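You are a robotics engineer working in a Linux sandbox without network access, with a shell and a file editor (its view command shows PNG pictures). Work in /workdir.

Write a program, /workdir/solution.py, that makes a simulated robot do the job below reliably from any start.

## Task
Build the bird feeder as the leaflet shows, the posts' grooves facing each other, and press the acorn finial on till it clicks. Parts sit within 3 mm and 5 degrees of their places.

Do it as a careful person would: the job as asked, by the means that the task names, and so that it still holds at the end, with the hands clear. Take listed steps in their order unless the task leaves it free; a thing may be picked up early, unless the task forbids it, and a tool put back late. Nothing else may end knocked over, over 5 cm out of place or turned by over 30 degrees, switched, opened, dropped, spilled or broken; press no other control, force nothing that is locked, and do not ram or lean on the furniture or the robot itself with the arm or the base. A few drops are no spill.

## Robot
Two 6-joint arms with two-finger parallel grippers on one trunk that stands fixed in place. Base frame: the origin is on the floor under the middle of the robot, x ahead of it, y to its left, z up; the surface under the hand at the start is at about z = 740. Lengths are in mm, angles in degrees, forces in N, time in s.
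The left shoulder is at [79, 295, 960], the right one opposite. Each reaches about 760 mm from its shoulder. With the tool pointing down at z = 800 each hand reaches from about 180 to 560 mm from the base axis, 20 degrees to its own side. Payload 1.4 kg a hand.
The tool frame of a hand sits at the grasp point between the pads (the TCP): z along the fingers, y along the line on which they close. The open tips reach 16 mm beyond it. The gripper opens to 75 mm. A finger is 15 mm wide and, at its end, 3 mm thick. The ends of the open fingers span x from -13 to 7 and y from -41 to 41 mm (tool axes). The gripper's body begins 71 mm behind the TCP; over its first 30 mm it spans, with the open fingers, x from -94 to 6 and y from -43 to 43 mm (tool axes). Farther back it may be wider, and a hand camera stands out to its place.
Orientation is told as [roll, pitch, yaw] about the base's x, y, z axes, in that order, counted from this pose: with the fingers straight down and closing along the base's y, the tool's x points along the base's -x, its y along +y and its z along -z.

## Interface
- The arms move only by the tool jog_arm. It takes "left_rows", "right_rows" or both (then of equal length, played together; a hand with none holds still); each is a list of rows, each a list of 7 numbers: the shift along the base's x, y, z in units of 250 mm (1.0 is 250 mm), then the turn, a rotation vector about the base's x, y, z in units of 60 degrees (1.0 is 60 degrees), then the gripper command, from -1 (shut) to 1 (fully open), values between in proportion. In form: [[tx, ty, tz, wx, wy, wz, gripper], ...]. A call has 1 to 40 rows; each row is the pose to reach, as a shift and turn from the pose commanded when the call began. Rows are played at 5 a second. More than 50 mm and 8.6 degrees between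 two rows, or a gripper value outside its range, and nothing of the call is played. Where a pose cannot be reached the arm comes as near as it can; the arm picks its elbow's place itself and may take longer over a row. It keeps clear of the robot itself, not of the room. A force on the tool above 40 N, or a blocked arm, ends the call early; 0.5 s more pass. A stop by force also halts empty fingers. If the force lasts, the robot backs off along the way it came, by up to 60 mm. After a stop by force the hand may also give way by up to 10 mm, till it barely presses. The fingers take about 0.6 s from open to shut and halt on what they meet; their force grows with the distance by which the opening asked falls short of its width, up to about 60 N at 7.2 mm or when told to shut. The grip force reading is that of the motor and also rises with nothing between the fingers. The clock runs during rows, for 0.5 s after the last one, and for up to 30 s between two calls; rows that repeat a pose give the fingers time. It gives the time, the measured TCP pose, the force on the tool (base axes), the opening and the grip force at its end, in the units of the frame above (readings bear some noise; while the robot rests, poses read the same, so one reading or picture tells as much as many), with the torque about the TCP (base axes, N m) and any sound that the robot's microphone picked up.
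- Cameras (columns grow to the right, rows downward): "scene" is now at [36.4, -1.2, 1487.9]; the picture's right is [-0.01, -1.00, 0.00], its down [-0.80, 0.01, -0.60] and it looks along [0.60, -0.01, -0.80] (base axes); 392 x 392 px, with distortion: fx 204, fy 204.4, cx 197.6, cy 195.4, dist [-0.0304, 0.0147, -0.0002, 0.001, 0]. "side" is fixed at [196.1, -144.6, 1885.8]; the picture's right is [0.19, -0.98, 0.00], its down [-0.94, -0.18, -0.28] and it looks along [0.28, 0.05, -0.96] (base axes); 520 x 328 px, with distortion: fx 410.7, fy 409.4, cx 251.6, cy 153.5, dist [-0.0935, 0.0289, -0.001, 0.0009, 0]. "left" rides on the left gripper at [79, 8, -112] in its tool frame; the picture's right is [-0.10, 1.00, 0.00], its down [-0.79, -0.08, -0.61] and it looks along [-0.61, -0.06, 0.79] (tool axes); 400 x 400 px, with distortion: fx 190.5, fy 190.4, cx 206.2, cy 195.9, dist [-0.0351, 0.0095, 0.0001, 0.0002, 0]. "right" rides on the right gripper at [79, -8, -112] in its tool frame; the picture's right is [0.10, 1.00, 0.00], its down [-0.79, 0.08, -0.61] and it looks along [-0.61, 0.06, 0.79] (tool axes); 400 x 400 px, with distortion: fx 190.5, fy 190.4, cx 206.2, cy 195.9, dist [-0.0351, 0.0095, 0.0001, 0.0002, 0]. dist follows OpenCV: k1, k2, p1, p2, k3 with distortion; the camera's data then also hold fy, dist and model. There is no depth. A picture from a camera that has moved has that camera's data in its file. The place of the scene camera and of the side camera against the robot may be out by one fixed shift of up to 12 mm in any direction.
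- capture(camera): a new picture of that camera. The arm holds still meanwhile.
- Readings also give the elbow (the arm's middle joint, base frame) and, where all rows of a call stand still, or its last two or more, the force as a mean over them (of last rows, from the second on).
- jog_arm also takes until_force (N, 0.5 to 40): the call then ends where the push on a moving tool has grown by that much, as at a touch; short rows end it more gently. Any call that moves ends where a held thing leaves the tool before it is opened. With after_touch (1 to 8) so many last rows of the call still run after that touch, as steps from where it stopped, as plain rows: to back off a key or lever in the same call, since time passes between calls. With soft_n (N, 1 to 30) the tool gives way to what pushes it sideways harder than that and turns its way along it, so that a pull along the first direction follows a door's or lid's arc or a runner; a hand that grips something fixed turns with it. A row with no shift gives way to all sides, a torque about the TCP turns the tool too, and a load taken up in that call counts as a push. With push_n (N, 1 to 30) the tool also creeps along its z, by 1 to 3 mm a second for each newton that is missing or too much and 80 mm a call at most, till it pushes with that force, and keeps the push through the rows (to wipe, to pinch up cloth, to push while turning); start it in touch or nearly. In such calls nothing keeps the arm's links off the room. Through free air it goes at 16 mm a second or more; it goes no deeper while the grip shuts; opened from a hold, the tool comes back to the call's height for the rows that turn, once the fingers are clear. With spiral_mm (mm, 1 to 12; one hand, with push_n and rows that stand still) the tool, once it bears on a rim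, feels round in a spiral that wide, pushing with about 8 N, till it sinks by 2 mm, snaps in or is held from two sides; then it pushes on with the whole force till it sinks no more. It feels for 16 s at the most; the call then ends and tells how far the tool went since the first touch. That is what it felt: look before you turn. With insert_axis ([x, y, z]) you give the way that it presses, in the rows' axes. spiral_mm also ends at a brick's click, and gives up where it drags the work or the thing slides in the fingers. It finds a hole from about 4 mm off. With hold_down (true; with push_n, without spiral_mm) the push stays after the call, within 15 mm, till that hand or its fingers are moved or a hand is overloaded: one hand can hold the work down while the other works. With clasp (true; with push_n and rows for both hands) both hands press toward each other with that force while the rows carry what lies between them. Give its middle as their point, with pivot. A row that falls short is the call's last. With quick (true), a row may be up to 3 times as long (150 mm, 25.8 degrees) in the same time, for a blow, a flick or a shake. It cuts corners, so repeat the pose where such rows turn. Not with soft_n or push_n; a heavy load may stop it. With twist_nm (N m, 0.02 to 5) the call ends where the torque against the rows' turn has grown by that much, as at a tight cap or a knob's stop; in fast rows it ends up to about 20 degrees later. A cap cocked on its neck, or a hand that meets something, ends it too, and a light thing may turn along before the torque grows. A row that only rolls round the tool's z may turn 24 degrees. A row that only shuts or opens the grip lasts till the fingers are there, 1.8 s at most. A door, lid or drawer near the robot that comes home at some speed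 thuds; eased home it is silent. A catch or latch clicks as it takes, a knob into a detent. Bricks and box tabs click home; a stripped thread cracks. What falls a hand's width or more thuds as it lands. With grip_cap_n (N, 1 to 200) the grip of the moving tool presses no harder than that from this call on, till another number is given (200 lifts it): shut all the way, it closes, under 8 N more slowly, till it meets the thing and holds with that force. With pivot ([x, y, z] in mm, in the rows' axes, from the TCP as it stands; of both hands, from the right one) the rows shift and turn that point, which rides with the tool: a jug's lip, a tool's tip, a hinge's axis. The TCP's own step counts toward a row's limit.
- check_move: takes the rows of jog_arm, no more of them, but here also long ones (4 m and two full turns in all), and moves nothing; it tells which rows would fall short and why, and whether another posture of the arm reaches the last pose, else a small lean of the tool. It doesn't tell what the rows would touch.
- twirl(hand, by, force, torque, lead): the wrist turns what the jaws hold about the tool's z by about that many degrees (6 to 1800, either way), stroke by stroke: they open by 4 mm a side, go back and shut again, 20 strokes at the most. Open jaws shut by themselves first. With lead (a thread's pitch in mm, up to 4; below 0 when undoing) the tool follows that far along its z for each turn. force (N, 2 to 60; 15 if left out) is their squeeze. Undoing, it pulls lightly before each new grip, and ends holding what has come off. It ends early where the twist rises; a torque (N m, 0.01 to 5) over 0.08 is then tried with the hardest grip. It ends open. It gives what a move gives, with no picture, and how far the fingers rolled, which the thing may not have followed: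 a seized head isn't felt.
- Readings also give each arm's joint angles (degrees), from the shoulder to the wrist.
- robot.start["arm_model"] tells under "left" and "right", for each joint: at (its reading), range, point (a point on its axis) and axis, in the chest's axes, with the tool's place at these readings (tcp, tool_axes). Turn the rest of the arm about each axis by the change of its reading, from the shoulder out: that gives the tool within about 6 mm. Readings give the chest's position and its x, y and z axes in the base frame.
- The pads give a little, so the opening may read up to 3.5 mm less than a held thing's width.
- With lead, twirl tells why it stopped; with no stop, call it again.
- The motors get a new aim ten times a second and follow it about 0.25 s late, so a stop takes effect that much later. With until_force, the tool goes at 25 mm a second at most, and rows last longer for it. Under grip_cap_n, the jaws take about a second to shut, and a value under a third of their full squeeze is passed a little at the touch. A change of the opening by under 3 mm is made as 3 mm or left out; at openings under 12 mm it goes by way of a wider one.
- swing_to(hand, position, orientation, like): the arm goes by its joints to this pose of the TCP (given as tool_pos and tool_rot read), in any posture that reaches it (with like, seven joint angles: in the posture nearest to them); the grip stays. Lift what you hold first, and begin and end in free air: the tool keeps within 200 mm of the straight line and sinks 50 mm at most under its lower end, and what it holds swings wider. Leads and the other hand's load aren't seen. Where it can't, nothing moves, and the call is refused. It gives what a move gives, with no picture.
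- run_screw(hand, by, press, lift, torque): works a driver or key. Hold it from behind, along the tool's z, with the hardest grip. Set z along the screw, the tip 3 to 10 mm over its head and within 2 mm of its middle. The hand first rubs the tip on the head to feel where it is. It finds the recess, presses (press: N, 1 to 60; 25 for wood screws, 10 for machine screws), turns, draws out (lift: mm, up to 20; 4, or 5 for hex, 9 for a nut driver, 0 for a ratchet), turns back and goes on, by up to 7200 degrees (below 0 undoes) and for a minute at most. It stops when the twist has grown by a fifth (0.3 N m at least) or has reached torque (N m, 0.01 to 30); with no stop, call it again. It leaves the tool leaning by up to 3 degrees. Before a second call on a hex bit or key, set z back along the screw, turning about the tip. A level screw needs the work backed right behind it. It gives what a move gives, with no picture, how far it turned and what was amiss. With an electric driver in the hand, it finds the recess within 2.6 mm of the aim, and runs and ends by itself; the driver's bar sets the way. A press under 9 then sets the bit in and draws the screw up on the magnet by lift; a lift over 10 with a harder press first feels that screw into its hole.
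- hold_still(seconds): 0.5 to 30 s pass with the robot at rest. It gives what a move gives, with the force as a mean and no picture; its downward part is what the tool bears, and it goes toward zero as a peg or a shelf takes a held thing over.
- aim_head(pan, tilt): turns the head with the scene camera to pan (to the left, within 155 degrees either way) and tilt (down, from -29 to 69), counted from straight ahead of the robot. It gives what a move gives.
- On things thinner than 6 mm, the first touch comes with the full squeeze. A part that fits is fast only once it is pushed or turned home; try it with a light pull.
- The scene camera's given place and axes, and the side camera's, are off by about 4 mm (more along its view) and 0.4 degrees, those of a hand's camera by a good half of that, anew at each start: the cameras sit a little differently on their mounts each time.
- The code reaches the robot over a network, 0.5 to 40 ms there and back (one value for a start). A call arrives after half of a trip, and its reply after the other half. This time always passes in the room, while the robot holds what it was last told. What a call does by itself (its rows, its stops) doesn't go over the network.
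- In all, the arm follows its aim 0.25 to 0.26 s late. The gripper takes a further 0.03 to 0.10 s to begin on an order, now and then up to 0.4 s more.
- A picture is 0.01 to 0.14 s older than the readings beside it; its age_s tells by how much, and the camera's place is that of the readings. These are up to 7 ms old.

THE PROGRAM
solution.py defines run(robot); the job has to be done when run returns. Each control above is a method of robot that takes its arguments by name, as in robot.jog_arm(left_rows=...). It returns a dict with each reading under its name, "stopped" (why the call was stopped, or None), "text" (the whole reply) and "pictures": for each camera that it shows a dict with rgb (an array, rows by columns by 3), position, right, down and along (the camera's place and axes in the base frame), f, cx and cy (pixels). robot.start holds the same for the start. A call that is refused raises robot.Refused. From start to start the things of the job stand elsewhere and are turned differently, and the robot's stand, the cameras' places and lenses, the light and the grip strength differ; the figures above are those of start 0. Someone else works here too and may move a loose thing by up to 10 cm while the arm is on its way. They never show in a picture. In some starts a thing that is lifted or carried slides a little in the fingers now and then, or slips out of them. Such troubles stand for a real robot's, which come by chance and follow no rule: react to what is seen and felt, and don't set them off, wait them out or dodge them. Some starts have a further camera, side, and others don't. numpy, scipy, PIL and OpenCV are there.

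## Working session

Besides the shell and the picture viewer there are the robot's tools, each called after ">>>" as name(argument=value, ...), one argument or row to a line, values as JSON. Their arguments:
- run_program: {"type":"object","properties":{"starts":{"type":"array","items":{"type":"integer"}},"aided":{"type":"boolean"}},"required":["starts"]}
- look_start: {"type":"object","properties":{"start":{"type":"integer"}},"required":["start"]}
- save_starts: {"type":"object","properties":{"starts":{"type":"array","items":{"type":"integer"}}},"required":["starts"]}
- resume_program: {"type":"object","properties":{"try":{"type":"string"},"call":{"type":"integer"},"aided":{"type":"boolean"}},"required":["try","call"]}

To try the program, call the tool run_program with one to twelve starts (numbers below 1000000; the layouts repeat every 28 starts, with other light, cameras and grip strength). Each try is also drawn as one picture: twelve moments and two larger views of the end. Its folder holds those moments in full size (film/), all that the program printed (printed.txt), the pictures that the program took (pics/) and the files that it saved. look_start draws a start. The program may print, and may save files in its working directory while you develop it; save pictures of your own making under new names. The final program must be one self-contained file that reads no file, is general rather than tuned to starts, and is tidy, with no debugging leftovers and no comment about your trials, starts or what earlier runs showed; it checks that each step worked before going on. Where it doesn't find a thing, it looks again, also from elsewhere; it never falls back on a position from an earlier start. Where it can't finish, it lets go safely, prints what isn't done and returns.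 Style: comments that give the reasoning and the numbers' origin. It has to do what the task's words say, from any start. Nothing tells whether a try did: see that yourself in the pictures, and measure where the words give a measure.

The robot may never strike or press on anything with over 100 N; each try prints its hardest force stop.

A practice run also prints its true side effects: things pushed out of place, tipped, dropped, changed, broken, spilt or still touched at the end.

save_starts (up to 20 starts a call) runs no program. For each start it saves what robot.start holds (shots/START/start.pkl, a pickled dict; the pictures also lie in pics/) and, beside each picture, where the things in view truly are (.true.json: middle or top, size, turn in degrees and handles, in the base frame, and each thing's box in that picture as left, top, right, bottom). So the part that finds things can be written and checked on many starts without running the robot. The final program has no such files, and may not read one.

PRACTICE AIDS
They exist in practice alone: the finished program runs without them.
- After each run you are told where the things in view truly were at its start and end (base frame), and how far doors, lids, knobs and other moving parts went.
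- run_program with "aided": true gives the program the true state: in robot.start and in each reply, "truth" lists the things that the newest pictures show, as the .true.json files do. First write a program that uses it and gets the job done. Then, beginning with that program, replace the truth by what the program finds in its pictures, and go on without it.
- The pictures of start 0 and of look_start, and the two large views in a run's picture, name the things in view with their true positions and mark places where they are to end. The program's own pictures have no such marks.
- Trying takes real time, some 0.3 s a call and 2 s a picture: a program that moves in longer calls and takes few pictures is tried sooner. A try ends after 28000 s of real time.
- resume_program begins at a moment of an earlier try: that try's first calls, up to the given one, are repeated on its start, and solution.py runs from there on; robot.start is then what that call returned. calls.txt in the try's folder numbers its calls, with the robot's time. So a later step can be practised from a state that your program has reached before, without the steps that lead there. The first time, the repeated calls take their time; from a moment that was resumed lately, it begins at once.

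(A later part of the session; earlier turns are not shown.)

```bash
cd /workdir && cat src/90_job.py; cat dbg.py
```

```text
# ---------------------------------------------------------------------------
# The job, in the leaflet's order.
# ---------------------------------------------------------------------------

TRIES = 9          # at one step
EASY = 1.5         # Planner.reach of a panel's seat, up to which the hand leans by less than 50 degrees


def misfit(part):
    """How far a part is from its seat, as a share of the 3 mm and 5 degrees that the task allows."""
    middle = shift(*part.shape.centre)
    off = difference(part.local @ middle, part.seat.local @ middle)
    return max(np.linalg.norm(off[:3]) / 3, np.linalg.norm(off[3:]) / 5)


class Job(Worker):
    def __init__(self, robot):
        super().__init__(robot)
        base = self.scene.base
        self.prepared = None    # where the base stood when all was last found within reach
        # In each socket the post's two grooves face the neighbouring sockets.
        self.sockets = [Seat(base, shift(i * SOCKET, j * SOCKET, FLOOR - TENON) @ turn("z", 180 + 90 * k), TENON)
                        for k, (i, j) in enumerate(CORNERS)]

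    def free(self, seats, part=None):
        """The seats that no other part stands in."""
        taken = [thing.pose[:3, 3] for thing in self.scene.things if thing.seat and thing is not part]
        return [seat for seat in seats if all(np.linalg.norm(seat.pose[:3, 3] - at) > 10 for at in taken)]

    def sides(self):
        posts = [min(self.scene.posts, key=lambda post: np.linalg.norm(post.pose[:3, 3] - socket.pose[:3, 3]))
                 for socket in self.sockets]
        return [Seat(self.scene.base, SIDES[k], POST_BODY, (posts[k], posts[(k + 1) % 4])) for k in range(4)]

    def stops(self, part):
        """Places where the part can be put down to be taken anew."""
        if part.kind == "post":
            return [way for seat in self.free(self.sockets + self.scene.post_holes, part) for way in seat.turns(90)]
        if part.kind in PANELS:
            return [way for seat in self.free(self.sides(), part) for way in seat.turns(180)]
        return self.table_stops(part)

    def table_stops(self, part, *keep_free):
        """Open places on the table, also away from the base at these poses."""
        scene = self.scene
        others = scene.obstacles(without=[part])
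        bases = Cluster([(scene.base.shape, pose) for pose in (scene.base.pose, *keep_free)])
        room = {}
        for spot in itertools.product(range(260, 641, 20), range(-480, 481, 20)):
            point = np.array([(*spot, TABLE + 10.0)])
            # The feeder grows tall, so the hand needs more room beside it than beside other things.
            room[spot] = min(scene.inland(point), others.distance(point, 110.0), bases.distance(point, 130.0) - 20)
        spots = []
        for spot in sorted(room, key=lambda spot: math.hypot(spot[0] - 420, spot[1] / 2) - 2 * min(room[spot], 110)):
            if room[spot] > part.shape.radius + 12 and len(spots) < 8 and all(math.dist(spot, at) > 100 for at in spots):
                spots.append(spot)
        step = 30 if part.kind == "acorn" else 45 if SYMMETRY[part.kind] else 60
        lying = LYING.get(part.kind, np.eye(4))
        return [Seat(None, shift(*spot, TABLE) @ turn("z", yaw) @ lying, 0.0) for spot in spots for yaw in range(0, 360, step)]

    def journey(self, part, goals):
        return Planner(self.scene, part, self.shunned).journey(goals, self.stops(part))

    def next_part(self):
        """The part that is to go on next, and the ways in which it may sit."""
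        scene, base = self.scene, self.scene.base
        if not scene.cone.fitted:
            return scene.cone, Seat(base, shift(z=FLOOR), 12.0).turns(20)
        posts = [post for post in scene.posts if not post.fitted]
        if posts:
            # The far sockets first, while no other post is in the hand's way.
            sockets = sorted(self.free(self.sockets), key=lambda seat: -math.dist(seat.pose[:2, 3], (60, 200)))
            posts.sort(key=lambda post: math.dist(post.middle[:2], (60, 150)))
            choices = [(post, [socket]) for socket in sockets for post in posts]
            return next((choice for choice in choices if self.journey(*choice)[0] < math.inf), choices[0])
        panels = [panel for panel in scene.panels if not panel.fitted]
        if panels:
            sides = self.sides()
            free = self.free(sides)
            panels = [panel for panel in panels if panel.kind == panels[0].kind]
            if len(free) == 3:
                free = [side for k, side in enumerate(sides) if sides[k - 2] not in free]
            costs = {(panel, side): self.journey(panel, side.turns(180))[0] for panel in panels for side in free}
            # The hardest side first, while the others can still serve as stops.
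            side = max(free, key=lambda side: min(costs[panel, side] for panel in panels))
            return min(panels, key=lambda panel: costs[panel, side]), side.turns(180)
        if not scene.frame.fitted:
            return scene.frame, Seat(base, shift(z=FLOOR + POST_BODY), 11.0, scene.posts).turns(90)
        if not scene.roof.fitted:
            return scene.roof, Seat(scene.frame, shift(z=FRAME_THICK - ROOF_PLUG), ROOF_PLUG).turns(90)
        if not scene.cupola.fitted:
            return scene.cupola, Seat(scene.roof, shift(z=ROOF_BLOCK[1]), ROOF_PIN_TOP - ROOF_BLOCK[1]).turns(20)
        high = ROOF_BLOCK[1] + CUPOLA_HIGH
        return scene.acorn, Seat(scene.roof, shift(z=high), ROOF_PIN_TOP - high).turns(15)

    def persist(self, step, *arguments):
        """Do a step; where it fails, put right what is amiss and do it again."""
        scene, missing, failure = self.scene, [], None
        for _ in range(TRIES):
            try:
                missing += [thing for thing in scene.loose if thing.missed > 1 and not thing.fitted and thing not in missing]
                while missing:
                    self.recover(missing[-1])
                    missing.pop().missed = 0
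                return step(*arguments)
            except Trouble as trouble:
                print("Trying again, as", trouble)
                failure = trouble
                if isinstance(trouble, Missing) and trouble.thing not in missing:
                    missing.append(trouble.thing)
        raise failure

    def bring(self, part, goals):
        """Carry a part to one of the goals, by way of stops if need be, and anew if it sits badly there."""
        arrivals = 0
        for _ in range(8):
            if part.seat in goals:
                arrivals += 1
                if not part.seat.depth or part.kind == "acorn" or misfit(part) < 1 or arrivals == 3:
                    return
            cost, legs = self.journey(part, goals)
            if cost < math.inf:
                _, arm, grip, seat = legs[0]
                if arm.load is not part:
                    self.pick(arm, part, grip)
                self.seat(arm, seat)
            elif not self.slide_base(self.base_seats(), lambda: self.journey(part, goals)[0] < math.inf):
                break
        raise Trouble(f"no hand can bring the {part.kind} to its place")

    def strain(self, pose):
        """How hard the hardest side would be to reach with a panel, were the base at this pose."""
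        planner = Planner(self.scene, self.scene.panels[0])
        grips = [grip for grip in grips_for("wall", False) if not grip.cost]
        # The hand that is far from the rack gets a panel only by way of a stop.
        arms = list(zip(self.nearest_arms(self.scene.panel_rack.middle), (0.0, 0.5)))
        return max(min((planner.reach(arm, grip, seat) or (6.0,))[0] + extra for arm, extra in arms for grip in grips)
                   for seat in (Seat(None, pose @ side, POST_BODY) for side in SIDES))

    def base_seats(self, without=()):
        """Places to which the base can be slid, the best first. They cost the effort, less the strain saved."""
        scene, base = self.scene, self.scene.base
        others, body = scene.obstacles(without=[base, *scene.riders(base), *without]), Cluster([(base.shape, np.eye(4))])
        room, strain = others.gap(body, base.pose, 30.0) - 2, self.strain(base.pose)
        weight = 0.3 if all(panel.fitted for panel in scene.panels) else 4.0
        seats = []
        for x, y, yaw in itertools.product((40, 0, -25, -50, -80, -120, -160), (-120, -60, -30, 0, 30, 60, 120),
                                           range(-45, 46, 15)):
            pose, effort = shift(x, y) @ base.pose @ turn("z", yaw), math.hypot(x, y, 2 * yaw) / 70
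            way = (blend(base.pose, pose, share) for share in np.linspace(0, 1, int(3.5 * effort) + 2)[1:-1])
            if (effort and scene.inland(carry(pose, base.shape.corners)) > 5 and others.gap(body, pose, 30.0) > room
                    and all(others.gap(body, step, 14.0) > min(room, 12) for step in way)):
                seats.append(Seat(None, pose, 0.0, cost=weight * (self.strain(pose) - strain) + effort))
        return sorted(seats, key=lambda seat: seat.cost)

    def slide_base(self, seats, wanted=lambda: True):
        """Slide the base to the first of the seats at which wanted() would hold. Tells whether there is one."""
        base = self.scene.base
        planner, here = Planner(self.scene, base, self.shunned), base.local
        for seat in seats:
            _, arm, grip, _ = planner.carry(planner.origin, [seat])
            if arm and planner.room(arm, grip, Seat(None, blend(here, seat.pose, 0.5), 0.0)) < math.inf:
                base.local = seat.pose
                good, base.local = wanted(), here
                if good:
                    self.drag(arm, base, grip, seat)
                    return True
        return False

    def ease_base(self):
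        """Draw the base nearer, or turn it, if one of its sides is hard to reach."""
        scene, base = self.scene, self.scene.base
        if self.strain(base.pose) < EASY:
            return
        small = scene.acorn, scene.cupola
        seats, best = self.base_seats(), self.base_seats(small)[:1]
        if best and best[0].cost + 2.5 < min([0.0] + [seat.cost for seat in seats]):
            there = Cluster([(base.shape, best[0].pose)])
            for part in small:
                if there.distance(part.middle[None], 70.0) < 70:
                    self.set_aside(part, best[0].pose)
            seats = self.base_seats()
        self.slide_base([seat for seat in seats if seat.cost < -0.5])

    def set_aside(self, part, *keep_free):
        """Lay a part in an open place, if a hand can. Tells whether it did."""
        stops = self.table_stops(part, *keep_free)
        if self.journey(part, stops)[0] == math.inf:
            return False
        self.bring(part, stops)
        return True

    def fetch(self, part):
        """Take a part from behind the base now, if the feeder would later bar the way to it."""
        def ease(*to_come):
            planner = Planner(self.scene, part, to_come=[(SHAPES[kind], self.scene.base.pose) for kind in to_come])
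            return planner.carry(planner.origin, [planner.origin])[0]

        def movable():
            planner = Planner(self.scene, part)
            return ease() < 8 and planner.carry(planner.origin, self.table_stops(part))[0] < math.inf

        if ease("feeder") > 6 and not self.set_aside(part):
            self.slide_base(self.base_seats()[:80], lambda: ease("feeder") < 6 or movable())
            if ease("feeder") > 6:
                self.set_aside(part)

    def prepare(self):
        """Bring all that is still needed within reach, before the feeder grows."""
        scene = self.scene
        if not all(panel.fitted for panel in scene.panels):
            self.ease_base()
        if self.prepared is None and not self.examine(scene.acorn, attitudes("acorn")):
            raise Missing(scene.acorn)
        self.prepared = scene.base.middle
        for part in (scene.acorn, scene.cupola, scene.frame):
            if not part.fitted:
                self.fetch(part)
        self.prepared = scene.base.middle

    def fit_next(self):
        part, goals = self.next_part()
        self.scene.clicked = False
        self.persist(self.bring, part, goals)
        part.fitted = True

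    def build(self):
        scene = self.scene
        if not scene.base.found:
            self.persist(self.survey)
        while not scene.acorn.fitted:
            if scene.cone.fitted and (self.prepared is None or math.dist(self.prepared, scene.base.middle) > 25):
                self.persist(self.prepare)
            self.fit_next()
        self.persist(self.press, scene.acorn)

    def undone(self):
        scene = self.scene
        parts = [scene.cone, *scene.posts, *scene.panels, scene.frame, scene.roof, scene.cupola, scene.acorn]
        return [part.kind for part in parts if not part.fitted] + ["the acorn's click"] * (not scene.clicked)

    def put_down(self, arm):
        """Leave what the hand holds in any safe place: where it came from, or on the table."""
        part = arm.load
        # After a slide the fingers may stand out under the part, so that it has to drop a few mm.
        on_table = [[Seat(None, shift(z=up) @ seat.pose, 0.0) for seat in self.table_stops(part)] for up in (0, 6, 12)]
        for seats in (self.stops(part), part.haunts, *on_table):
            with contextlib.suppress(Trouble):
                seat = arm.load and Planner(self.scene, part).carry(None, seats)[3]
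                if seat:
                    self.seat(arm, seat)

    def withdraw(self):
        for arm in self.scene.arms:
            if arm.load:
                self.put_down(arm)
            with contextlib.suppress(Trouble):
                self.park(arm)


def run(robot):
    job = Job(robot)
    try:
        job.build()
        print("The feeder is built, and the acorn has clicked.")
    except Trouble as trouble:
        print(f"Giving up, as {trouble}. Not done:", ", ".join(job.undone()))
    finally:
        job.withdraw()


# ===== practice harness (never in the final program) =====
import pickle, time, sys, traceback
np.set_printoptions(precision=1, suppress=True, linewidth=200)
LOG = []
class Tap:
    def __init__(s, robot):
        s.robot, s.start, s.Refused, s.calls, s.t, s.npic, s.last = robot, robot.start, robot.Refused, 0, 0.0, 0, robot.start
    def __getattr__(s, name):
        if name.startswith('__') or name == 'robot': raise AttributeError(name)
        def call(**k):
            r = getattr(s.robot, name)(**k); s.calls += 1; s.npic += name == 'capture'
            if 't' in r: s.t = r['t']; s.last = r
            LOG.append((name, k, r))
            notes = [x for x in r['text'].split('\n') if any(w in x.lower() for w in ('sound', 'click', 'thud', 'reach', 'slid', 'left the', 'heard', 'spiral'))]
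            if r.get('stopped') or notes: say('   !!', r.get('stopped'), notes)
            return r
        return call
    def __getstate__(s): return {}
TAP = None
OUT = open('log.txt', 'w')
def say(*a): print('%4d %6.1f' % (TAP.calls, TAP.t), *a, file=OUT, flush=True)
def safe(f, *a, **k):
    try: f(*a, **k)
    except Exception as e: say('HOOK Error', repr(e))
def wrap(cls, name, before=None, after=None):
    f = getattr(cls, name)
    def g(*a, **k):
        if before: safe(before, *a, **k)
        r = f(*a, **k)
        if after: safe(after, r, *a, **k)
        return r
    setattr(cls, name, g)
CTX = {}
def rel():
    if 'seat' not in CTX: return ''
    arm, part, grip, seat = CTX['seat']
    d = difference(inverse(seat.pose) @ part.pose, np.eye(4))
    return 'rel %s %s F %s gap %.1f' % (d[:3], d[3:], arm.force, arm.gap)
wrap(Arm, 'line', after=lambda r, arm, pose, *a, **k: say('  line', arm.name[0], 'miss', arm.miss(pose, (0, 0, 0))[:3], rel(), '' if r else 'STOPPED'))
wrap(Arm, 'travel', after=lambda r, arm, goal: say(' travel', arm.name[0], arm.pose[:3, 3], 'q', arm.read, 'err', goal - arm.read))
wrap(Arm, 'set_opening', after=lambda r, arm, o, **k: say('  grip', o, 'gap', arm.gap, rel()))
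SHOTS = []; MOVES = []
def _shot(view, sc):
    pts = []
    for t in sc.things:
        if t.found and sc.size_in(view, t) > 9:
            o = Outline(view.picture, view.camera.pose, [(t.shape, t.pose)], *sc.blockers(view.camera, [t]), spacing=4)
            if o.length: pts.append((o.pixels.astype(np.float32), t in view.seen))
    return pts
def _study(r, sc, view, *a, **k):
    say('  pic %d' % view.n, ' '.join('%s:%d/%.2f/%.0f' % (t.kind[:5], s.length, s.edge_share, s.surprise) for t, s in view.seen.items() if s.length > 150 or t.parent is not None and isinstance(t.parent, Node) and not isinstance(t.parent, Thing)), rel())
    SHOTS[view.n][2] = _shot(view, sc)
    for arm in sc.arms:
        if view.camera is arm.camera: MOVES.append(dict(n=view.n, side=arm.side, motors=arm.chain.motors, read=arm.read, camera=arm.camera.pose, slop=arm.tool.local, mount=arm.camera.local, load=arm.load and arm.load.kind, seen={t.kind: s.length for t, s in view.seen.items()}, doubt=arm.camera.doubt(sc.base, arm.pose), base=sc.base.pose))
wrap(Scene, 'study', after=_study)
def _look(view, sc, arm=None):
    view.n = len(SHOTS); SHOTS.append([TAP.calls, list(LOG[-1][2]['pictures'].items())[0], []])
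wrap(Scene, 'look', after=_look)
LAST = []
wrap(Scene, 'sight', after=lambda r, *a, **k: LAST.append(r))
def _confirm(r, sc, view, thing, *a, **k):
    s = view.seen.get(thing) or LAST[-1]; LAST.clear()
    d = ''
    if 'seat' in CTX and thing is CTX['seat'][1]: d = 'doubt %s' % thing.doubt(CTX['seat'][3].parent, shift(*thing.pose[:3, 3])).round(1).tolist()
    say('  confirm', thing.kind, r, '%d/%.2f/%.2f/%.0f' % (s.length, s.edge_share, s.colour_share, s.surprise) if s else '', rel() if d else '', d)
    SHOTS[view.n][2] = _shot(view, sc)
wrap(Scene, 'confirm', after=_confirm)
wrap(Node, 'loosen', before=lambda n, sp, fr=None: sys._getframe(2).f_code.co_name == 'confirm' and say('  SHIFTED', n.kind))
wrap(Scene, 'find', after=lambda r, sc, view, t, *a, **k: (say('  find', t.kind, r, '%.2f' % t.merit, t.middle, '%.0f' % heading(t.pose)), SHOTS[view.n].__setitem__(2, _shot(view, sc))))
wrap(Worker, 'pick', before=lambda w, arm, part, grip, *a, **k: say('PICK', part.kind, arm.name, 'tilt %.0f' % angle_between(grip.pose[:3, 2], -UP), part.middle))
wrap(Worker, 'seat', before=lambda w, arm, seat: (CTX.__setitem__('seat', (arm, arm.load, arm.grip, seat)), say('SEAT', arm.load.kind, seat.pose[:3, 3])), after=lambda *a, **k: (say('SEATED', rel()), CTX.clear()))
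wrap(Fitting, 'stroke', after=lambda r, f, legs, corner=(0, 0): say('  stroke', r, 'corner', carry(inverse(f.seat.pose) @ f.part.pose, (*corner, 0)) - (*corner, f.seat.depth), rel()))
wrap(Fitting, 'enter', after=lambda r, f, aside: say(' ENTER', f.part.kind, r, aside))
wrap(Fitting, 'lower', after=lambda r, f: say(' LOWER', f.part.kind, r))
wrap(Worker, 'second_look', before=lambda *a: say(' SECOND LOOK'))
wrap(Worker, 'relocate', before=lambda w, t: say('RELOCATE', t.kind))
_print = print
def print(*a, **k):
    if a[0] == 'Trying again, as':
        say('TROUBLE', a[1]); CTX.clear(); pickle.dump((TAP.calls, JOB[0]), open('tr_%d.pkl' % TAP.calls, 'wb')); a = (TAP.calls, a[1])
    _print(*a, **k)
JOB = []
wrap(Job, 'persist', before=lambda w, *a: JOB.__setitem__(slice(None), [w]))
wrap(Worker, 'drag', before=lambda w, arm, t, g, s: say('DRAG', arm.name, t.pose[:3, 3], '%.0f' % heading(t.pose), '->', s.pose[:3, 3], '%.0f' % heading(s.pose)), after=lambda r, w, arm, t, g, s: say('DRAGGED', t.pose[:3, 3], '%.0f' % heading(t.pose)))
wrap(Worker, 'press', before=lambda w, p: say('PRESS'), after=lambda r, w, p: say('PRESSED', w.scene.clicked))
wrap(Fitting, 'sweep', before=lambda *a: say('  sweep'))
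wrap(Worker, 'survey', after=lambda r, w: say('TINTS', [(p.kind, len(p.tints), round(float(np.median(p.tints or 9)), 2), p.middle[:2].round()) for p in w.scene.panels]))
wrap(Fitting, 'touch', before=lambda *a: say('  touch'))
wrap(Job, 'fit_next', after=lambda r, w: checkpoint(w, '%02d' % sum(t.fitted for t in w.scene.things)))
wrap(Worker, 'survey', after=lambda r, w: checkpoint(w, '00'))
import types
_m = types.ModuleType('solmod'); sys.modules['solmod'] = _m
for _k, _v in list(globals().items()):
    if isinstance(_v, type) and _v.__module__ == __name__: _v.__module__ = 'solmod'; setattr(_m, _k, _v)
def checkpoint(obj, name):
    pickle.dump((TAP.calls, obj), open('ck_%s.pkl' % name, 'wb')); say('CHECKPOINT', name)
    open('ck_%s.key' % name, 'w').write(_key(TAP.last))
def _key(r): return str([list(np.round(r[k], 0)) for k in ('left_tool_pos', 'right_tool_pos', 'left_tool_rot', 'right_tool_rot')])
def job_for(robot):
    import glob
    if robot.start['t'] < 1: return Job(robot)
    def far(f): return np.abs(np.array(eval(open(f).read(), {'np': np})) - np.array(eval(_key(robot.start), {'np': np}))).sum()
    f = min(sorted(glob.glob('/workdir/runs/*/ck_*.key'))[::-1], key=far); print('resumed', f, far(f))
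    w = restore(f[:-3] + 'pkl'); w.scene.take(robot.start); return w
def restore(path):
    calls, w = pickle.load(open(path, 'rb')); TAP.calls = calls
    w.robot = w.scene.robot = TAP
    for a in w.scene.arms: a.robot = TAP
    if not hasattr(w.scene, 'table_top'):
        P = Picture(pickle.load(open(path.rsplit('/', 1)[0] + '/shots.pkl', 'rb'))[0][1][1])
        w.scene.note_table(View(P, types.SimpleNamespace(pose=P.reported)))
    return w
wrap(Worker, 'recover', before=lambda w, t: say('RECOVER', t.kind, t.missed))
wrap(Worker, 'sits_in', after=lambda r, w, t, s: say('RECOVER sits', t.kind, r, s.pose[:3, 3]))
wrap(Worker, 'verify', after=lambda r, w, arm, t: t.seat and t.seat.depth and say('  misfit %.2f' % misfit(t), 'RECOVER' * int(misfit(t) > 0.8)))
real_run = run
def run(robot):
    global TAP
    TAP = Tap(robot); t0 = time.time(); c0 = time.process_time()
    try: practice(TAP)
    except Exception: traceback.print_exc(file=OUT); print(traceback.format_exc()[-400:])
    finally:
        print('calls', TAP.calls, 'pics', TAP.npic, 'sim %.0f real %.0f cpu %.0f' % (TAP.t, time.time() - t0, time.process_time() - c0)); OUT.flush()
        pickle.dump(MOVES, open('moves.pkl', 'wb'))
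        pickle.dump(SHOTS, open('shots.pkl', 'wb'))
        pickle.dump([(n, k, {a: b for a, b in r.items() if a != 'pictures'}) for n, k, r in LOG], open('calls.pkl', 'wb'))
```

```bash
cd /workdir && cat src/30_picture.py | sed -n 95,345p; cat prog.py
```

```text
        return seen & (((nearest - centre) ** 2).sum(1) < radius ** 2)

    for shape, pose, swell in bodies:
        near = np.flatnonzero(passes(carry(pose, shape.centre), shape.radius + max(swell, 0)))
        if len(near):
            back = inverse(pose)
            seen[near] = np.isinf(shape.entries(carry(back, eye), carry(back, points[near]), swell).min(1))
    for ball in () if balls is None else balls:
        seen &= ~passes(ball[:3], ball[3])
    return seen


class Outline:
    """Points on the visible edges of some rigidly joined shapes, as one picture should show them."""

    def __init__(self, picture, camera, members, others, balls=None, spacing=3.0):
        self.picture, self.camera = picture, camera
        eye, to_camera = camera[:3, 3], inverse(camera)
        # A shape's own edges lie on its skin, so it hides only what is a little under that.
        bodies = [(shape, pose, -0.35) for shape, pose in members] + others
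        columns, self.expected = [], 0.0
        for shape, pose in members:
            ends = carry(pose, shape.edges(carry(inverse(pose), eye)))
            ends = ends[carry(to_camera, ends)[..., 2].min(1) > 15]
            pixels = picture.project(carry(to_camera, ends))
            length = np.linalg.norm(pixels[:, 1] - pixels[:, 0], axis=1)
            count = np.clip(np.round(length / spacing), 1, 40).astype(int) * (length > 0.3)
            edge = np.repeat(np.arange(len(ends)), count)
            share = (np.arange(len(edge)) - np.repeat(np.cumsum(count) - count, count) + 0.5) / count[edge]
            way = ends[edge, 1] - ends[edge, 0]
            points = ends[edge, 0] + way * share[:, None]
            keep = picture.contains(picture.project(carry(to_camera, points))) & (points[:, 2] > TABLE - 2)
            keep[keep] = unhidden(eye, points[keep], bodies, balls)
            points, way, edge = points[keep], way[keep], edge[keep]
            if not len(points):
                continue
            pixels = picture.project(carry(to_camera, points))
            along = picture.project(carry(to_camera, points + way * 0.01)) - pixels
            normal = along[:, ::-1] * (-1, 1) / np.linalg.norm(along, axis=1)[:, None]
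            # Which colour of this shape, if any, lies just to either side of the edge.
            sides = []
            for sign in (-1, 1):
                far = carry(inverse(pose) @ camera, picture.rays(pixels + sign * 0.6 * normal) * 3000)
                entries = shape.entries(carry(inverse(pose), eye), far)
                sides.append(np.where(np.isinf(entries.min(1)), "", np.array(shape.colours)[entries.argmin(1)]))
            stands_for = np.minimum(length[edge] / count[edge], 6.0)
            columns.append((points, pixels, normal, np.stack(sides, 1), stands_for, np.bincount(edge)[edge]))
        self.length = 0.0
        if columns:
            self.points, self.pixels, self.normal, self.sides, self.span, self.fellows = (
                np.concatenate(column) for column in zip(*columns))
            self.length = self.span.sum()
            local = carry(to_camera, self.points)
            self.scale = picture.focal[0] / local[:, 2]
            slant = -(self.normal * local[:, :2]).sum(1) / local[:, 2]
            self.pull = np.column_stack([self.normal, slant]) * self.scale[:, None] @ camera[:3, :3].T

    def slopes(self, pivot):
        """Pixels that each edge point moves across its edge per mm and degree of a nudge about pivot."""
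        return np.hstack([self.pull, np.cross(self.points - pivot, self.pull) * RAD])

    def scan(self, reach, step):
        """Across each edge point: offsets, edge strength, and the own colour's fit on either side."""
        gap = max(1, round(1.0 / step))
        count = int(reach / step) + 2 * gap
        offsets = np.arange(-count, count + 1) * step
        across = self.pixels[:, None] + self.normal[:, None] * offsets[None, :, None]
        along = (self.normal[:, ::-1] * (1, -1))[:, None] * np.minimum(self.span / 3, 1.2)[:, None, None]
        light = sum(Picture.read(self.picture.light, across + k * along, cv2.INTER_CUBIC) for k in (-1, 0, 1)) / 3
        change = np.linalg.norm(light[:, 3 * gap:-gap] - light[:, gap:-3 * gap], axis=2)
        level = np.linalg.norm(light[:, 3 * gap:-gap] + light[:, gap:-3 * gap], axis=2) / 2
        own = np.where(self.sides[:, 0] != "", self.sides[:, 0], self.sides[:, 1])
        fits = np.zeros((2,) + change.shape, np.float32)
        for side, window in enumerate((slice(0, -4 * gap), slice(4 * gap, None))):
            wanted = np.where(self.sides[:, side] != "", self.sides[:, side], own)
            for colour in set(wanted) - {""}:
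                rows = wanted == colour
                fits[side, rows] = Picture.read(self.picture.match(colour), across[rows][:, window])
        inside = (self.sides != "").T[:, :, None]
        return offsets[2 * gap:-2 * gap], change, change / (level + 0.03), (fits * inside).max(0), (fits * ~inside).max(0)

    def likeness(self, reach):
        """Table of how much each offset looks like this edge, for searching."""
        offsets, _, contrast, inner, outer = self.scan(reach, 1.0)
        rim = (self.sides == "").any(1)[:, None]
        table = np.minimum(contrast / 0.45, 1) * (0.25 + 0.75 * inner) * 0.6 + rim * (inner - outer) * 0.5 + inner * 0.15
        return offsets, (table * self.span[:, None]).astype(np.float32)

    def nearest_edges(self, reach):
        """Offset of the best edge near each point, its error in px (inf: none), and the colour's fit."""
        offsets, change, contrast, inner, _ = self.scan(reach.max() + 0.5, STEP)
        peak = np.zeros(change.shape, bool)
        peak[:, 1:-1] = (change[:, 1:-1] > change[:, :-2]) & (change[:, 1:-1] >= change[:, 2:])
        worth = peak * np.minimum(contrast, 0.7) * (0.3 + 0.7 * inner) * np.exp(-1.2 * (offsets / reach[:, None]) ** 2)
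        worth[np.abs(offsets) > reach[:, None] + 0.3] = 0
        rows, best = np.arange(len(change)), np.clip(worth.argmax(1), 1, len(offsets) - 2)
        before, at, after = (change[rows, best + k] for k in (-1, 0, 1))
        offset = offsets[best] + STEP * np.clip((before - after) / (2 * (before - 2 * at + after) - 1e-9), -1, 1)
        strength = contrast[rows, best]
        error = np.where((worth[rows, best] > 0) & (strength > 0.1), np.hypot(0.18, 0.07 / (strength + 1e-3)), np.inf)
        return offset, error, inner[:, len(offsets) // 2]


class Sighting:
    """Result of fitting shapes to a picture: a nudge about pivot, and what the edges say about it."""

    def __init__(self, picture, camera, members, others, balls, pivot, spread, rng):
        self.step, self.length = np.zeros(6), 0.0
        self.edge_share = self.colour_share = self.score = self.surprise = 0.0

        def outline(spacing):
            moved = nudge(self.step, pivot)
            return Outline(picture, camera, [(shape, moved @ pose) for shape, pose in members], others, balls, spacing)

        values, vectors = np.linalg.eigh(spread)
        root = vectors * np.sqrt(np.maximum(values, 1e-10))
        prior = np.linalg.inv(root @ root.T)
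        seen = outline(3.0)
        self.expected = seen.length
        if seen.length < 15:
            return
        doubt = np.linalg.norm(seen.slopes(pivot) @ root, axis=1)
        if np.percentile(doubt, 80) > 0.9:
            white, width = np.zeros(6), np.eye(6) * 1.2
            for reach in (3 * doubt.max() + 2, doubt.max() + 3):
                white, width = self.search(seen, pivot + self.step[:3], root, white, width, min(reach, 45), rng)
                self.step = root @ white
                seen = outline(3.0)
                if seen.length < 15:
                    return
        for widest in (2.5, 1.8, 1.2):
            reach = np.clip(2.5 * np.linalg.norm(seen.slopes(pivot) @ root, axis=1) + 0.8, 1.2, widest)
            offset, error, colour = seen.nearest_edges(reach)
            slopes = seen.slopes(pivot + self.step[:3])
            # Points of one edge share a bias (bevel, shade) of about 0.15 px and 0.1 mm: it must not average out.
            weight = 1 / (error ** 2 * 3 / seen.span + seen.fellows * (0.15 ** 2 + (0.1 * seen.scale) ** 2))
            change = np.zeros(6)
            for _ in range(6):
                trust = weight / (1 + ((offset - slopes @ change) / (0.45 * widest)) ** 2) ** 2
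                self.information = slopes.T * trust @ slopes
                self.evidence = slopes.T @ (trust * (offset + slopes @ self.step))
                change = np.linalg.solve(self.information + prior, self.evidence) - self.step
            self.step = self.step + change
            hit = np.isfinite(error) & (np.abs(offset - slopes @ change) < 0.7)
            self.length = seen.length
            # Lines within the outline may well be too faint or too close together to show.
            self.edge_share = np.average(hit, weights=seen.span * np.where(hit | (seen.sides == "").any(1), 1, 0.4))
            self.colour_share = np.average(colour, weights=seen.span)
            self.score = (seen.span * (hit * (0.5 + 0.5 * colour) - 0.35)).sum()
            if widest > 1.2:
                seen = outline(3.0)
                if seen.length < 15:
                    break
        self.surprise = float(self.step @ prior @ self.step)

    @property
    def good(self):
        return self.length > 25 and self.edge_share > 0.55 and self.colour_share > 0.4 and self.surprise < 45

    def search(self, seen, pivot, root, white, width, reach, rng):
        """Cross-entropy search in the prior's whitened coordinates, on the tabled likeness."""
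        offsets, table = seen.likeness(reach)
        rows = np.arange(0, len(table), len(table) // 300 + 1)
        slopes, start = seen.slopes(pivot)[rows] @ root, white
        for _ in range(4):
            tries = white + rng.standard_normal((700, 6)) @ width.T
            columns = np.clip(np.rint((tries - start) @ slopes.T - offsets[0]), 0, len(offsets) - 1).astype(int)
            score = table[rows, columns].sum(1) / seen.span[rows].sum() - 0.005 * (tries ** 2).sum(1)
            best = tries[np.argsort(-score)[:24]]
            white = best[:8].mean(0)
            width = np.linalg.cholesky(np.cov(best.T) + 1e-3 * np.eye(6))
        return white, width * 1.5


def silhouette(picture, camera, members, zoom, border):
    """The members painted far to near, as a colour number per pixel (0: none), and the patch's corner."""
    local = np.concatenate([carry(inverse(camera) @ pose, shape.corners) for shape, pose in members])
    if local[:, 2].min() < 30:
        return None, None
    pixels = (picture.project(local) + 0.5) * zoom - 0.5
    corner = np.floor(pixels.min(0)).astype(int) - border
    patch = np.zeros(np.ceil(pixels.max(0)).astype(int)[::-1] - corner[::-1] + border + 1, np.uint8)
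    fine = ((pixels - corner) * 16).round().astype(np.int32)
    counts = np.array([len(hull) for shape, _ in members for hull in shape.hulls])
    starts, colours = np.cumsum(counts) - counts, [colour for shape, _ in members for colour in shape.colours]
    for k in np.argsort(-np.linalg.norm(np.add.reduceat(local, starts), axis=1) / counts):
        outline = cv2.convexHull(fine[starts[k]:starts[k] + counts[k]])
        cv2.fillConvexPoly(patch, outline, PAINTS.index(colours[k]) + 1, shift=4)
    return patch, corner


class Search:
    """Finds where the members' colours are, by sliding their silhouette over a picture.

    Pixels that other things have taken count as outside.
    """

    BORDER = 120

    def __init__(self, picture, camera, members, pitch, taken):
        self.picture, self.camera, self.members, self.pitch = picture, camera, members, pitch
        self.middle = np.mean([carry(pose, shape.centre) for shape, pose in members], 0)
        self.radius = max(np.linalg.norm(carry(pose, shape.centre) - self.middle) + shape.radius for shape, pose in members)
        self.colours = {colour for shape, _ in members for colour in shape.colours}
        self.main = picture.match(members[0][0].colour) * (1 - taken)
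        self.layers = {colour: picture.match(colour) * (1 - 0.8 * taken) for colour in self.colours}
        self.layers["outside"] = (1 - self.main + np.maximum(picture.match("table"), taken)) / 2
        self.zoomed = {}

    def slide(self, name, zoom, mask, low, high):
        if (name, zoom) not in self.zoomed:
            layer = cv2.resize(self.layers[name], None, fx=zoom, fy=zoom,
                               interpolation=cv2.INTER_AREA if zoom < 1 else cv2.INTER_LINEAR)
            self.zoomed[name, zoom] = np.pad(layer, self.BORDER, constant_values=0.3)
        window = self.zoomed[name, zoom][low[1]:high[1], low[0]:high[0]]
        return cv2.matchTemplate(window, mask.astype(np.float32), cv2.TM_CCORR)

    def near(self, pose):
        """The best level shift of this pose within the pitch, as (score, pose)."""
        point = carry(pose, self.middle)
        local = carry(inverse(self.camera), point)
        pixel = self.picture.project(local)
        if local[2] < 60 or not self.picture.contains(pixel, 0):
            return 0.0, pose
        scale = self.picture.focal[0] / local[2]
        (column, row), wide = pixel.astype(int), int((0.75 * self.pitch + self.radius / 2) * scale) + 2
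        around = self.main[max(row - wide, 0):row + wide, max(column - wide, 0):column + wide]
        if around.sum() < 0.05 * (self.radius * scale) ** 2:
            return 0.0, pose
        zoom = 2.0 ** min(1, math.floor(math.log2(34 / (self.radius * scale))))
        reach = int(0.75 * self.pitch * scale * zoom) + 2
        patch, corner = silhouette(self.picture, self.camera, [(s, pose @ p) for s, p in self.members], zoom, 4)
        if patch is None:
            return 0.0, pose
        low, high = corner + self.BORDER - reach, corner + self.BORDER + reach + patch.shape[::-1]
        if low.min() < 0 or (high > self.picture.size * zoom + 2 * self.BORDER - 1).any():
            return 0.0, pose
        inside = (patch > 0).astype(np.uint8)
        ring = cv2.dilate(inside, np.ones((7, 7), np.uint8)) - inside
        fits = sum(self.slide(colour, zoom, patch == PAINTS.index(colour) + 1, low, high) for colour in self.colours)
        _, score, _, at = cv2.minMaxLoc(fits / inside.sum() * self.slide("outside", zoom, ring, low, high) / ring.sum())
        ray = self.camera[:3, :3] @ self.picture.rays(pixel + (np.array(at) - reach) / zoom)[0]
        move = self.camera[:3, 3] + ray * (point[2] - self.camera[2, 3]) / min(ray[2], -1e-3) - point
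        return score * (np.linalg.norm(move) < 2 * self.pitch), shift(*move) @ pose

    def ranked(self, places, attitudes):
        """All places in a few attitudes, then the best places in all of them; best first."""
        few = [attitudes[int(len(attitudes) * share)] for share in (0, 0.27, 0.62)][:len(attitudes)]
        rough = {place: max(self.near(shift(*place) @ way)[0] for way in few) for place in places}
        found = [self.near(shift(*place) @ way) for place in sorted(rough, key=rough.get)[-7:] for way in attitudes]
        return sorted(found, key=lambda pair: -pair[0])
def practice(robot):
    job = job_for(robot)
    globals()['Job'], real = (lambda robot: job), Job
    try: real_run(robot)
    finally: globals()['Job'] = real
```

```bash
cd /workdir && cat src/50_arm.py
```

```text
# ---------------------------------------------------------------------------
# An arm: readings, clearances, paths, and moves that allow for soft joints.
# ---------------------------------------------------------------------------

ROW_UNITS = np.array([250.0] * 3 + [60.0] * 3)
FULL_OPENING = 75.0
NO_FORCE = np.zeros(3)
# Measured by small steps in free air and by leaning on the table: each joint rests this many degrees
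# short of its command, more for each N m that it bears, and gives way with this stiffness (N m per radian).
LAG = np.array([0.19, 0.24, 0.10, 0.21, 0.25, 0.26])
LAG_PER_TORQUE = np.array([0.0, 0.04, 0.05, 0.10, 0.29, 0.0])
STIFFNESS = np.array([80.0, 80.0, 80.0, 10.0, 10.0, 10.0])
# What the offsets of Chain leave unexplained; it changes over some tens of degrees of joint travel.
SLOP = np.array([0.7, 0.7, 0.7, 0.2, 0.2, 0.2])
SLOP_TRAVEL = 25.0
LINK_RADIUS = 46.0
# In newtons, from the arm's sag under each.
WEIGHTS = {"base": 3.5, "post": 0.42, "wall": 0.33, "pane": 0.54, "cone": 0.25,
           "frame": 0.7, "roof": 2.2, "cupola": 0.2, "acorn": 0.07}
# The robot's own body, as check_move outlines it: the beam that bears the arms, their feet, the head's mast.
TRUNK = Cluster([(Shape("dark").box(84, 700, 862, 445, (84, 0)), np.eye(4))],
                [(65, y, z, LINK_RADIUS) for y in (-300, 300) for z in (860, 910, 960)]
                + [(0, 0, z, 75) for z in range(900, 1500, 100)])


class Trouble(Exception):
    """A step did not go as planned."""


class Missing(Trouble):
    """A thing is not where it should be."""

    def __init__(self, thing):
        super().__init__(f"the {thing.kind} is not where it was")
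        self.thing = thing


def read_pose(reply, name):
    return from_roll_pitch_yaw(reply[name + "_tool_pos"], reply[name + "_tool_rot"])


def hand_members(opening):
    """The hand's shapes in the tool's frame; without an opening, all but the fingers."""
    return [(GRIPPER_BODY, np.eye(4)), (HAND_CAMERA, np.eye(4))] + [
        (finger, shift(y=sign * opening / 2)) for sign, finger in FINGERS.items() if opening is not None]


def link_balls(side, q):
    points = chain(side, q)[0]
    centres = [a + (b - a) * share for a, b in zip(points[1:3], points[2:4]) for share in np.linspace(0.2, 1, 6)]
    return np.column_stack([np.array([*centres, points[4]]), np.full(13, LINK_RADIUS)])


@functools.lru_cache(maxsize=None)
def bare_hand(opening):
    return Cluster(hand_members(opening))


class Router:
    """A free path in joint space, by two random trees that grow toward each other."""

    WEIGHT = np.array([1.0, 1.0, 0.8, 0.5, 0.4, 0.25])   # how far each joint swings the hand

    def __init__(self, arm, goal, margin):
        self.arm, self.margin, self.rng = arm, margin, arm.scene.rng
        self.moving, self.obstacles = arm.laden(), arm.scene.obstacles(arm)
        self.ends = arm.read, goal
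        self.gaps = [arm.clearance(q, self.moving, self.obstacles, margin) for q in self.ends]

    def clear(self, q):
        # Near its ends a path may be as tight as they are.
        tight = [gap - 1.5 + self.margin / 44 * np.abs(q - end).max() for end, gap in zip(self.ends, self.gaps)]
        return self.arm.clearance(q, self.moving, self.obstacles, self.margin) >= min(self.margin, *tight)

    def between(self, a, b):
        return np.linspace(a, b, int(np.abs(b - a) @ self.WEIGHT / 2.5) + 2)[1:]

    def grow(self, tree, target):
        """Add a branch toward the target, as far as it is free. Tells whether it got there."""
        stem = min(tree, key=lambda node: np.abs(node[0] - target) @ self.WEIGHT)
        steps = self.between(stem[0], target)
        free = list(itertools.takewhile(self.clear, steps))
        tree.append((free[-1], stem) if free else stem)
        return len(free) == len(steps)

    def samples(self):
        """Postures to try: straight over both ends first, then ever farther afield."""
        poses = [self.arm.pose_at(q) for q in self.ends]
        for up, k in itertools.product((40, 90, 150), (0, 1)):
            yield k, self.arm.solve(shift(z=up) @ poses[k], 1)
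        for attempt in range(240):
            k = attempt % 2
            if attempt % 6 < 4:
                yield k, self.arm.solve(shift(*self.rng.normal((0, 0, 90), 60)) @ poses[k], 1)
            else:
                wander = self.rng.normal((0, -12, -5, 0, 0, 0), 8 + attempt / 5)
                along = self.ends[0] + (self.ends[1] - self.ends[0]) * self.rng.random()
                yield k, np.clip(along + wander, JOINT_LOW + 12, JOINT_HIGH - 12)

    def corners(self):
        trees = [[(q, None)] for q in self.ends]
        for k, sample in itertools.chain([(0, self.ends[0])], self.samples()):
            if sample is not None:
                self.grow(trees[k], sample)
                if self.grow(trees[1 - k], trees[k][-1][0]):
                    return self.straightened([tree[-1] for tree in trees])
        return None

    def straightened(self, tips):
        path = []
        for node in tips:
            path.reverse()
            while node:
                path.append(node[0])
                node = node[1]
        corners, at = [], 0
        while at < len(path) - 1:
            at = next(k for k in range(len(path) - 1, at, -1)
                      if k == at + 1 or all(map(self.clear, self.between(path[at], path[k]))))
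            corners.append(path[at])
        return corners


class Arm:
    def __init__(self, scene, name, side):
        self.scene, self.robot, self.name, self.side = scene, scene.robot, name, side
        start = self.robot.start
        self.aim = read_pose(start, name)
        self.chain = Chain(scene.filter, side, joint_angles(side, self.aim))
        self.tool = Node(scene.filter, self.chain, np.eye(4), SLOP)
        self.mount = inverse(self.aim) @ Picture(start["pictures"][name]).reported
        self.mount[:3, 3] = 79.3, 7.8 * side, -112.2
        self.camera = Node(scene.filter, self.tool, self.mount, [2.0, 2.0, 3.0, 0.3, 0.3, 0.3])
        self.opening = self.gap = FULL_OPENING
        self.force, self.load, self.grip, self.grey = np.zeros(3), None, None, None

    @property
    def read(self):
        return self.chain.read

    @property
    def pose(self):
        return self.tool.pose

    def note(self, pose):
        """Take in a reading of the tool's pose."""
        motors = joint_angles(self.side, pose)
        if motors is not None and np.abs(motors - self.chain.motors).max() > 0.03:
            kept = math.exp(-np.linalg.norm(motors - self.chain.motors) / SLOP_TRAVEL - 0.01)
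            self.chain.set(motors)
            self.scene.filter.redefine(self.tool.slot, kept * np.eye(STATES)[self.tool.slot])
            self.tool.local = blend(np.eye(4), self.tool.local, kept)
            self.tool.loosen(SLOP * math.sqrt(1 - kept ** 2))

    def solve(self, pose, room=0.0):
        """The readings at which the hand is truly at this pose; None if it is out of reach."""
        bias = self.chain.bias
        true = joint_angles(self.side, shift(*-bias[12:]) @ pose @ inverse(self.tool.local))
        if true is None:
            return None
        read = true - bias[:6] - bias[6:12] * own_weight_torques(self.side, true - bias[:6])
        return read if joint_room(read) >= room else None

    def pose_at(self, read):
        bias = self.chain.bias
        true = read + bias[:6] + bias[6:12] * own_weight_torques(self.side, read)
        return shift(*bias[12:]) @ chain(self.side, true)[2] @ self.tool.local

    def body(self, read=None):
        """The hand's shapes and the links' balls, where they are or would be at these readings."""
        pose = self.pose if read is None else self.pose_at(read)
        balls = link_balls(self.side, self.read if read is None else read)
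        balls[:, :3] += self.chain.bias[12:]
        return [(shape, pose @ local) for shape, local in hand_members(self.gap)], balls

    def clearance(self, read, moving, obstacles, limit):
        """Least distance of the moving cluster (in the tool's frame) and the links from all else."""
        # The robot keeps clear of itself by its readings; the room is seen through the cameras.
        as_read, balls = chain(self.side, read)[2], link_balls(self.side, read)
        gap = moving.distance(carry(inverse(as_read), balls[:3, :3]), limit, LINK_RADIUS)
        gap = TRUNK.gap(moving, as_read, gap)
        # Over the waist's axis the arm would swing round.
        gap = min(gap, (balls[-1, :2] - (60, 300 * self.side)) @ turn("z", read[0])[:2, 0] - 30)
        pose, centres = self.pose_at(read), balls[:, :3] + self.chain.bias[12:]
        gap = min(gap, (moving.skin @ pose[2, :3]).min() + pose[2, 3] - TABLE, centres[:, 2].min() - LINK_RADIUS - TABLE)
        if len(obstacles.balls):
            apart = np.linalg.norm(centres[:, None] - obstacles.balls[:, :3], axis=2) - obstacles.balls[:, 3]
            gap = min(gap, apart.min() - LINK_RADIUS)
        return obstacles.gap(moving, pose, obstacles.distance(centres, gap, LINK_RADIUS))

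    def laden(self):
        if self.load is None:
            return bare_hand(round(max(self.gap, self.opening)))
        return Cluster(hand_members(self.gap) + [(self.load.shape, self.load.local)])

    def route(self, goal):
        for margin in (22.0, 14.0, 8.0):
            corners = Router(self, goal, margin).corners()
            if corners:
                return corners
        raise Trouble(f"no free path for the {self.name} arm")

    def play(self, commands):
        """Send joint commands as rows. Tells whether they ran to their end."""
        steps, last = [], self.aim
        for command in commands:
            pose = chain(self.side, np.clip(command, JOINT_LOW - 1.5, JOINT_HIGH + 1.5))[2]
            change = difference(pose, last)
            count = int(max(np.linalg.norm(change[:3]) / 48, np.linalg.norm(change[3:]) / 8.2)) + 1
            steps += [blend(last, pose, k / count) for k in range(1, count + 1)]
            last = pose
        while steps:
            rows = []
            for pose in steps[:40]:
                change = difference(pose, self.aim)
                if np.linalg.norm(change[3:]) > 165:
                    break
                rows.append([*(change / ROW_UNITS).tolist(), float(2 * self.opening / FULL_OPENING - 1)])
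            try:
                reply = self.robot.jog_arm(**{self.name + "_rows": rows})
            except self.robot.Refused as refusal:
                raise Trouble(f"a move was refused ({refusal})") from refusal
            self.aim, steps = steps[len(rows) - 1], steps[len(rows):]
            self.scene.take(reply)
            if reply["stopped"] or "out of reach" in reply["text"]:
                # The robot then takes the poses that both hands have got to as their commands.
                steps = None
                for arm in self.scene.arms:
                    arm.aim = read_pose(reply, arm.name)
            if self.load and self.opening == 0 and self.gap < self.grip.width / 2 - 1:
                raise Missing(self.load)
        return steps is not None

    def follow(self, path, gives=None):
        """Go through these readings, each joint led by its lag, and by what it is to give under a force."""
        commands, last, turned, way = [], self.read, self.read, np.zeros(6)
        for k, q in enumerate(path):
            moving = np.abs(q - last) > 0.04
            turned = np.where(moving & (np.sign(q - last) != way), last, turned)
            way, last = np.where(moving, np.sign(q - last), way), np.where(moving, q, last)
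            lag = LAG + BACKLASH + LAG_PER_TORQUE * np.abs(own_weight_torques(self.side, q))
            commands.append(q + way * lag + self.sag(q) + (0 if gives is None else gives[k]))
        # The play in a joint is taken up from where it last turned round.
        self.chain.read = turned
        done = self.play(commands + commands[-1:])
        self.chain.set(self.chain.motors)
        return done

    def give(self, read, force, point):
        """Degrees by which the joints must be commanded past these readings, to exert a force at a point of the tool."""
        levers = jacobian(self.side, read, carry(chain(self.side, read)[2], point))[:3]
        return levers.T @ force / 1000 / RAD / STIFFNESS / RAD

    def sag(self, read):
        if self.load is None:
            return 0.0
        return self.give(read, WEIGHTS[self.load.kind] * UP, carry(self.load.local, self.load.shape.centre))

    def stroke(self, legs, point=(0, 0, 0)):
        """Go through legs of (pose, force that the point is to exert there, rows)."""
        def reach(pose):
            read = self.solve(pose, -1)
            if read is None:
                raise Trouble(f"the {self.name} arm cannot reach")
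            return read

        path, gives, start, pushed, offset = [], [], self.pose, np.zeros(3), shift(*point)
        for pose, force, count in legs:
            # A joint that turns by more than 3 degrees a row swings past its place.
            count = max(count, int(np.abs(reach(pose) - (path[-1] if path else self.read)).max() / 3) + 1)
            for share in np.arange(1, count + 1) / count:
                path.append(reach(blend(start @ offset, pose @ offset, share) @ inverse(offset)))
                gives.append(self.give(path[-1], pushed + (force - pushed) * share, point))
            start, pushed = pose, force
        return self.follow(path, gives)

    def travel(self, goal):
        """Go to these readings through free air."""
        for _ in range(3):
            path, last = [], self.read
            for corner in self.route(goal):
                # Rows of 7 degrees and 40 mm at most, eased at both ends so that corners are not cut.
                swing = np.linalg.norm(jacobian(self.side, last, self.pose_at(last)[:3, 3])[:3] @ (corner - last))
                count = int(max(np.abs(corner - last).max() / 6.5, swing / 40)) + 1
                shares = np.interp(np.arange(1, count + 3), [0, 2, count, count + 2], [0, 1, count - 1, count]) / count \
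                    if count > 2 else np.arange(1, count + 2) / (count + 1)
                path += [last + (corner - last) * share for share in shares]
                last = corner
            if self.follow(path):
                return
        raise Trouble(f"the {self.name} arm is held up")

    def line(self, pose, pace=12.0):
        """Move straight to a pose, by pace mm a row."""
        return self.stroke([(pose, NO_FORCE, int(math.dist(pose[:3, 3], self.pose[:3, 3]) / pace) + 2)])

    def miss(self, pose, point):
        """Shift of a point on the tool, and turn, that would bring the hand to this pose."""
        return difference(pose @ shift(*point), self.pose @ shift(*point))

    def settle(self, pose, point, within):
        """Move to a pose in free air, and again until the point is within so many mm (or mm by axis) of its place."""
        if np.linalg.norm(self.miss(pose, point)[3:]) > 35:
            raise Trouble(f"the {self.name} hand would have to turn too far")
        for _ in range(4):
            if not self.line(pose):
                raise Trouble(f"the {self.name} hand met something")
            if np.linalg.norm(self.miss(pose, point)[:3] / within) < 1:
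                break

    def set_opening(self, opening):
        """Move the fingers, with the arm at ease where it is."""
        self.opening = min(opening, FULL_OPENING)
        self.follow([self.read] * 4)
```

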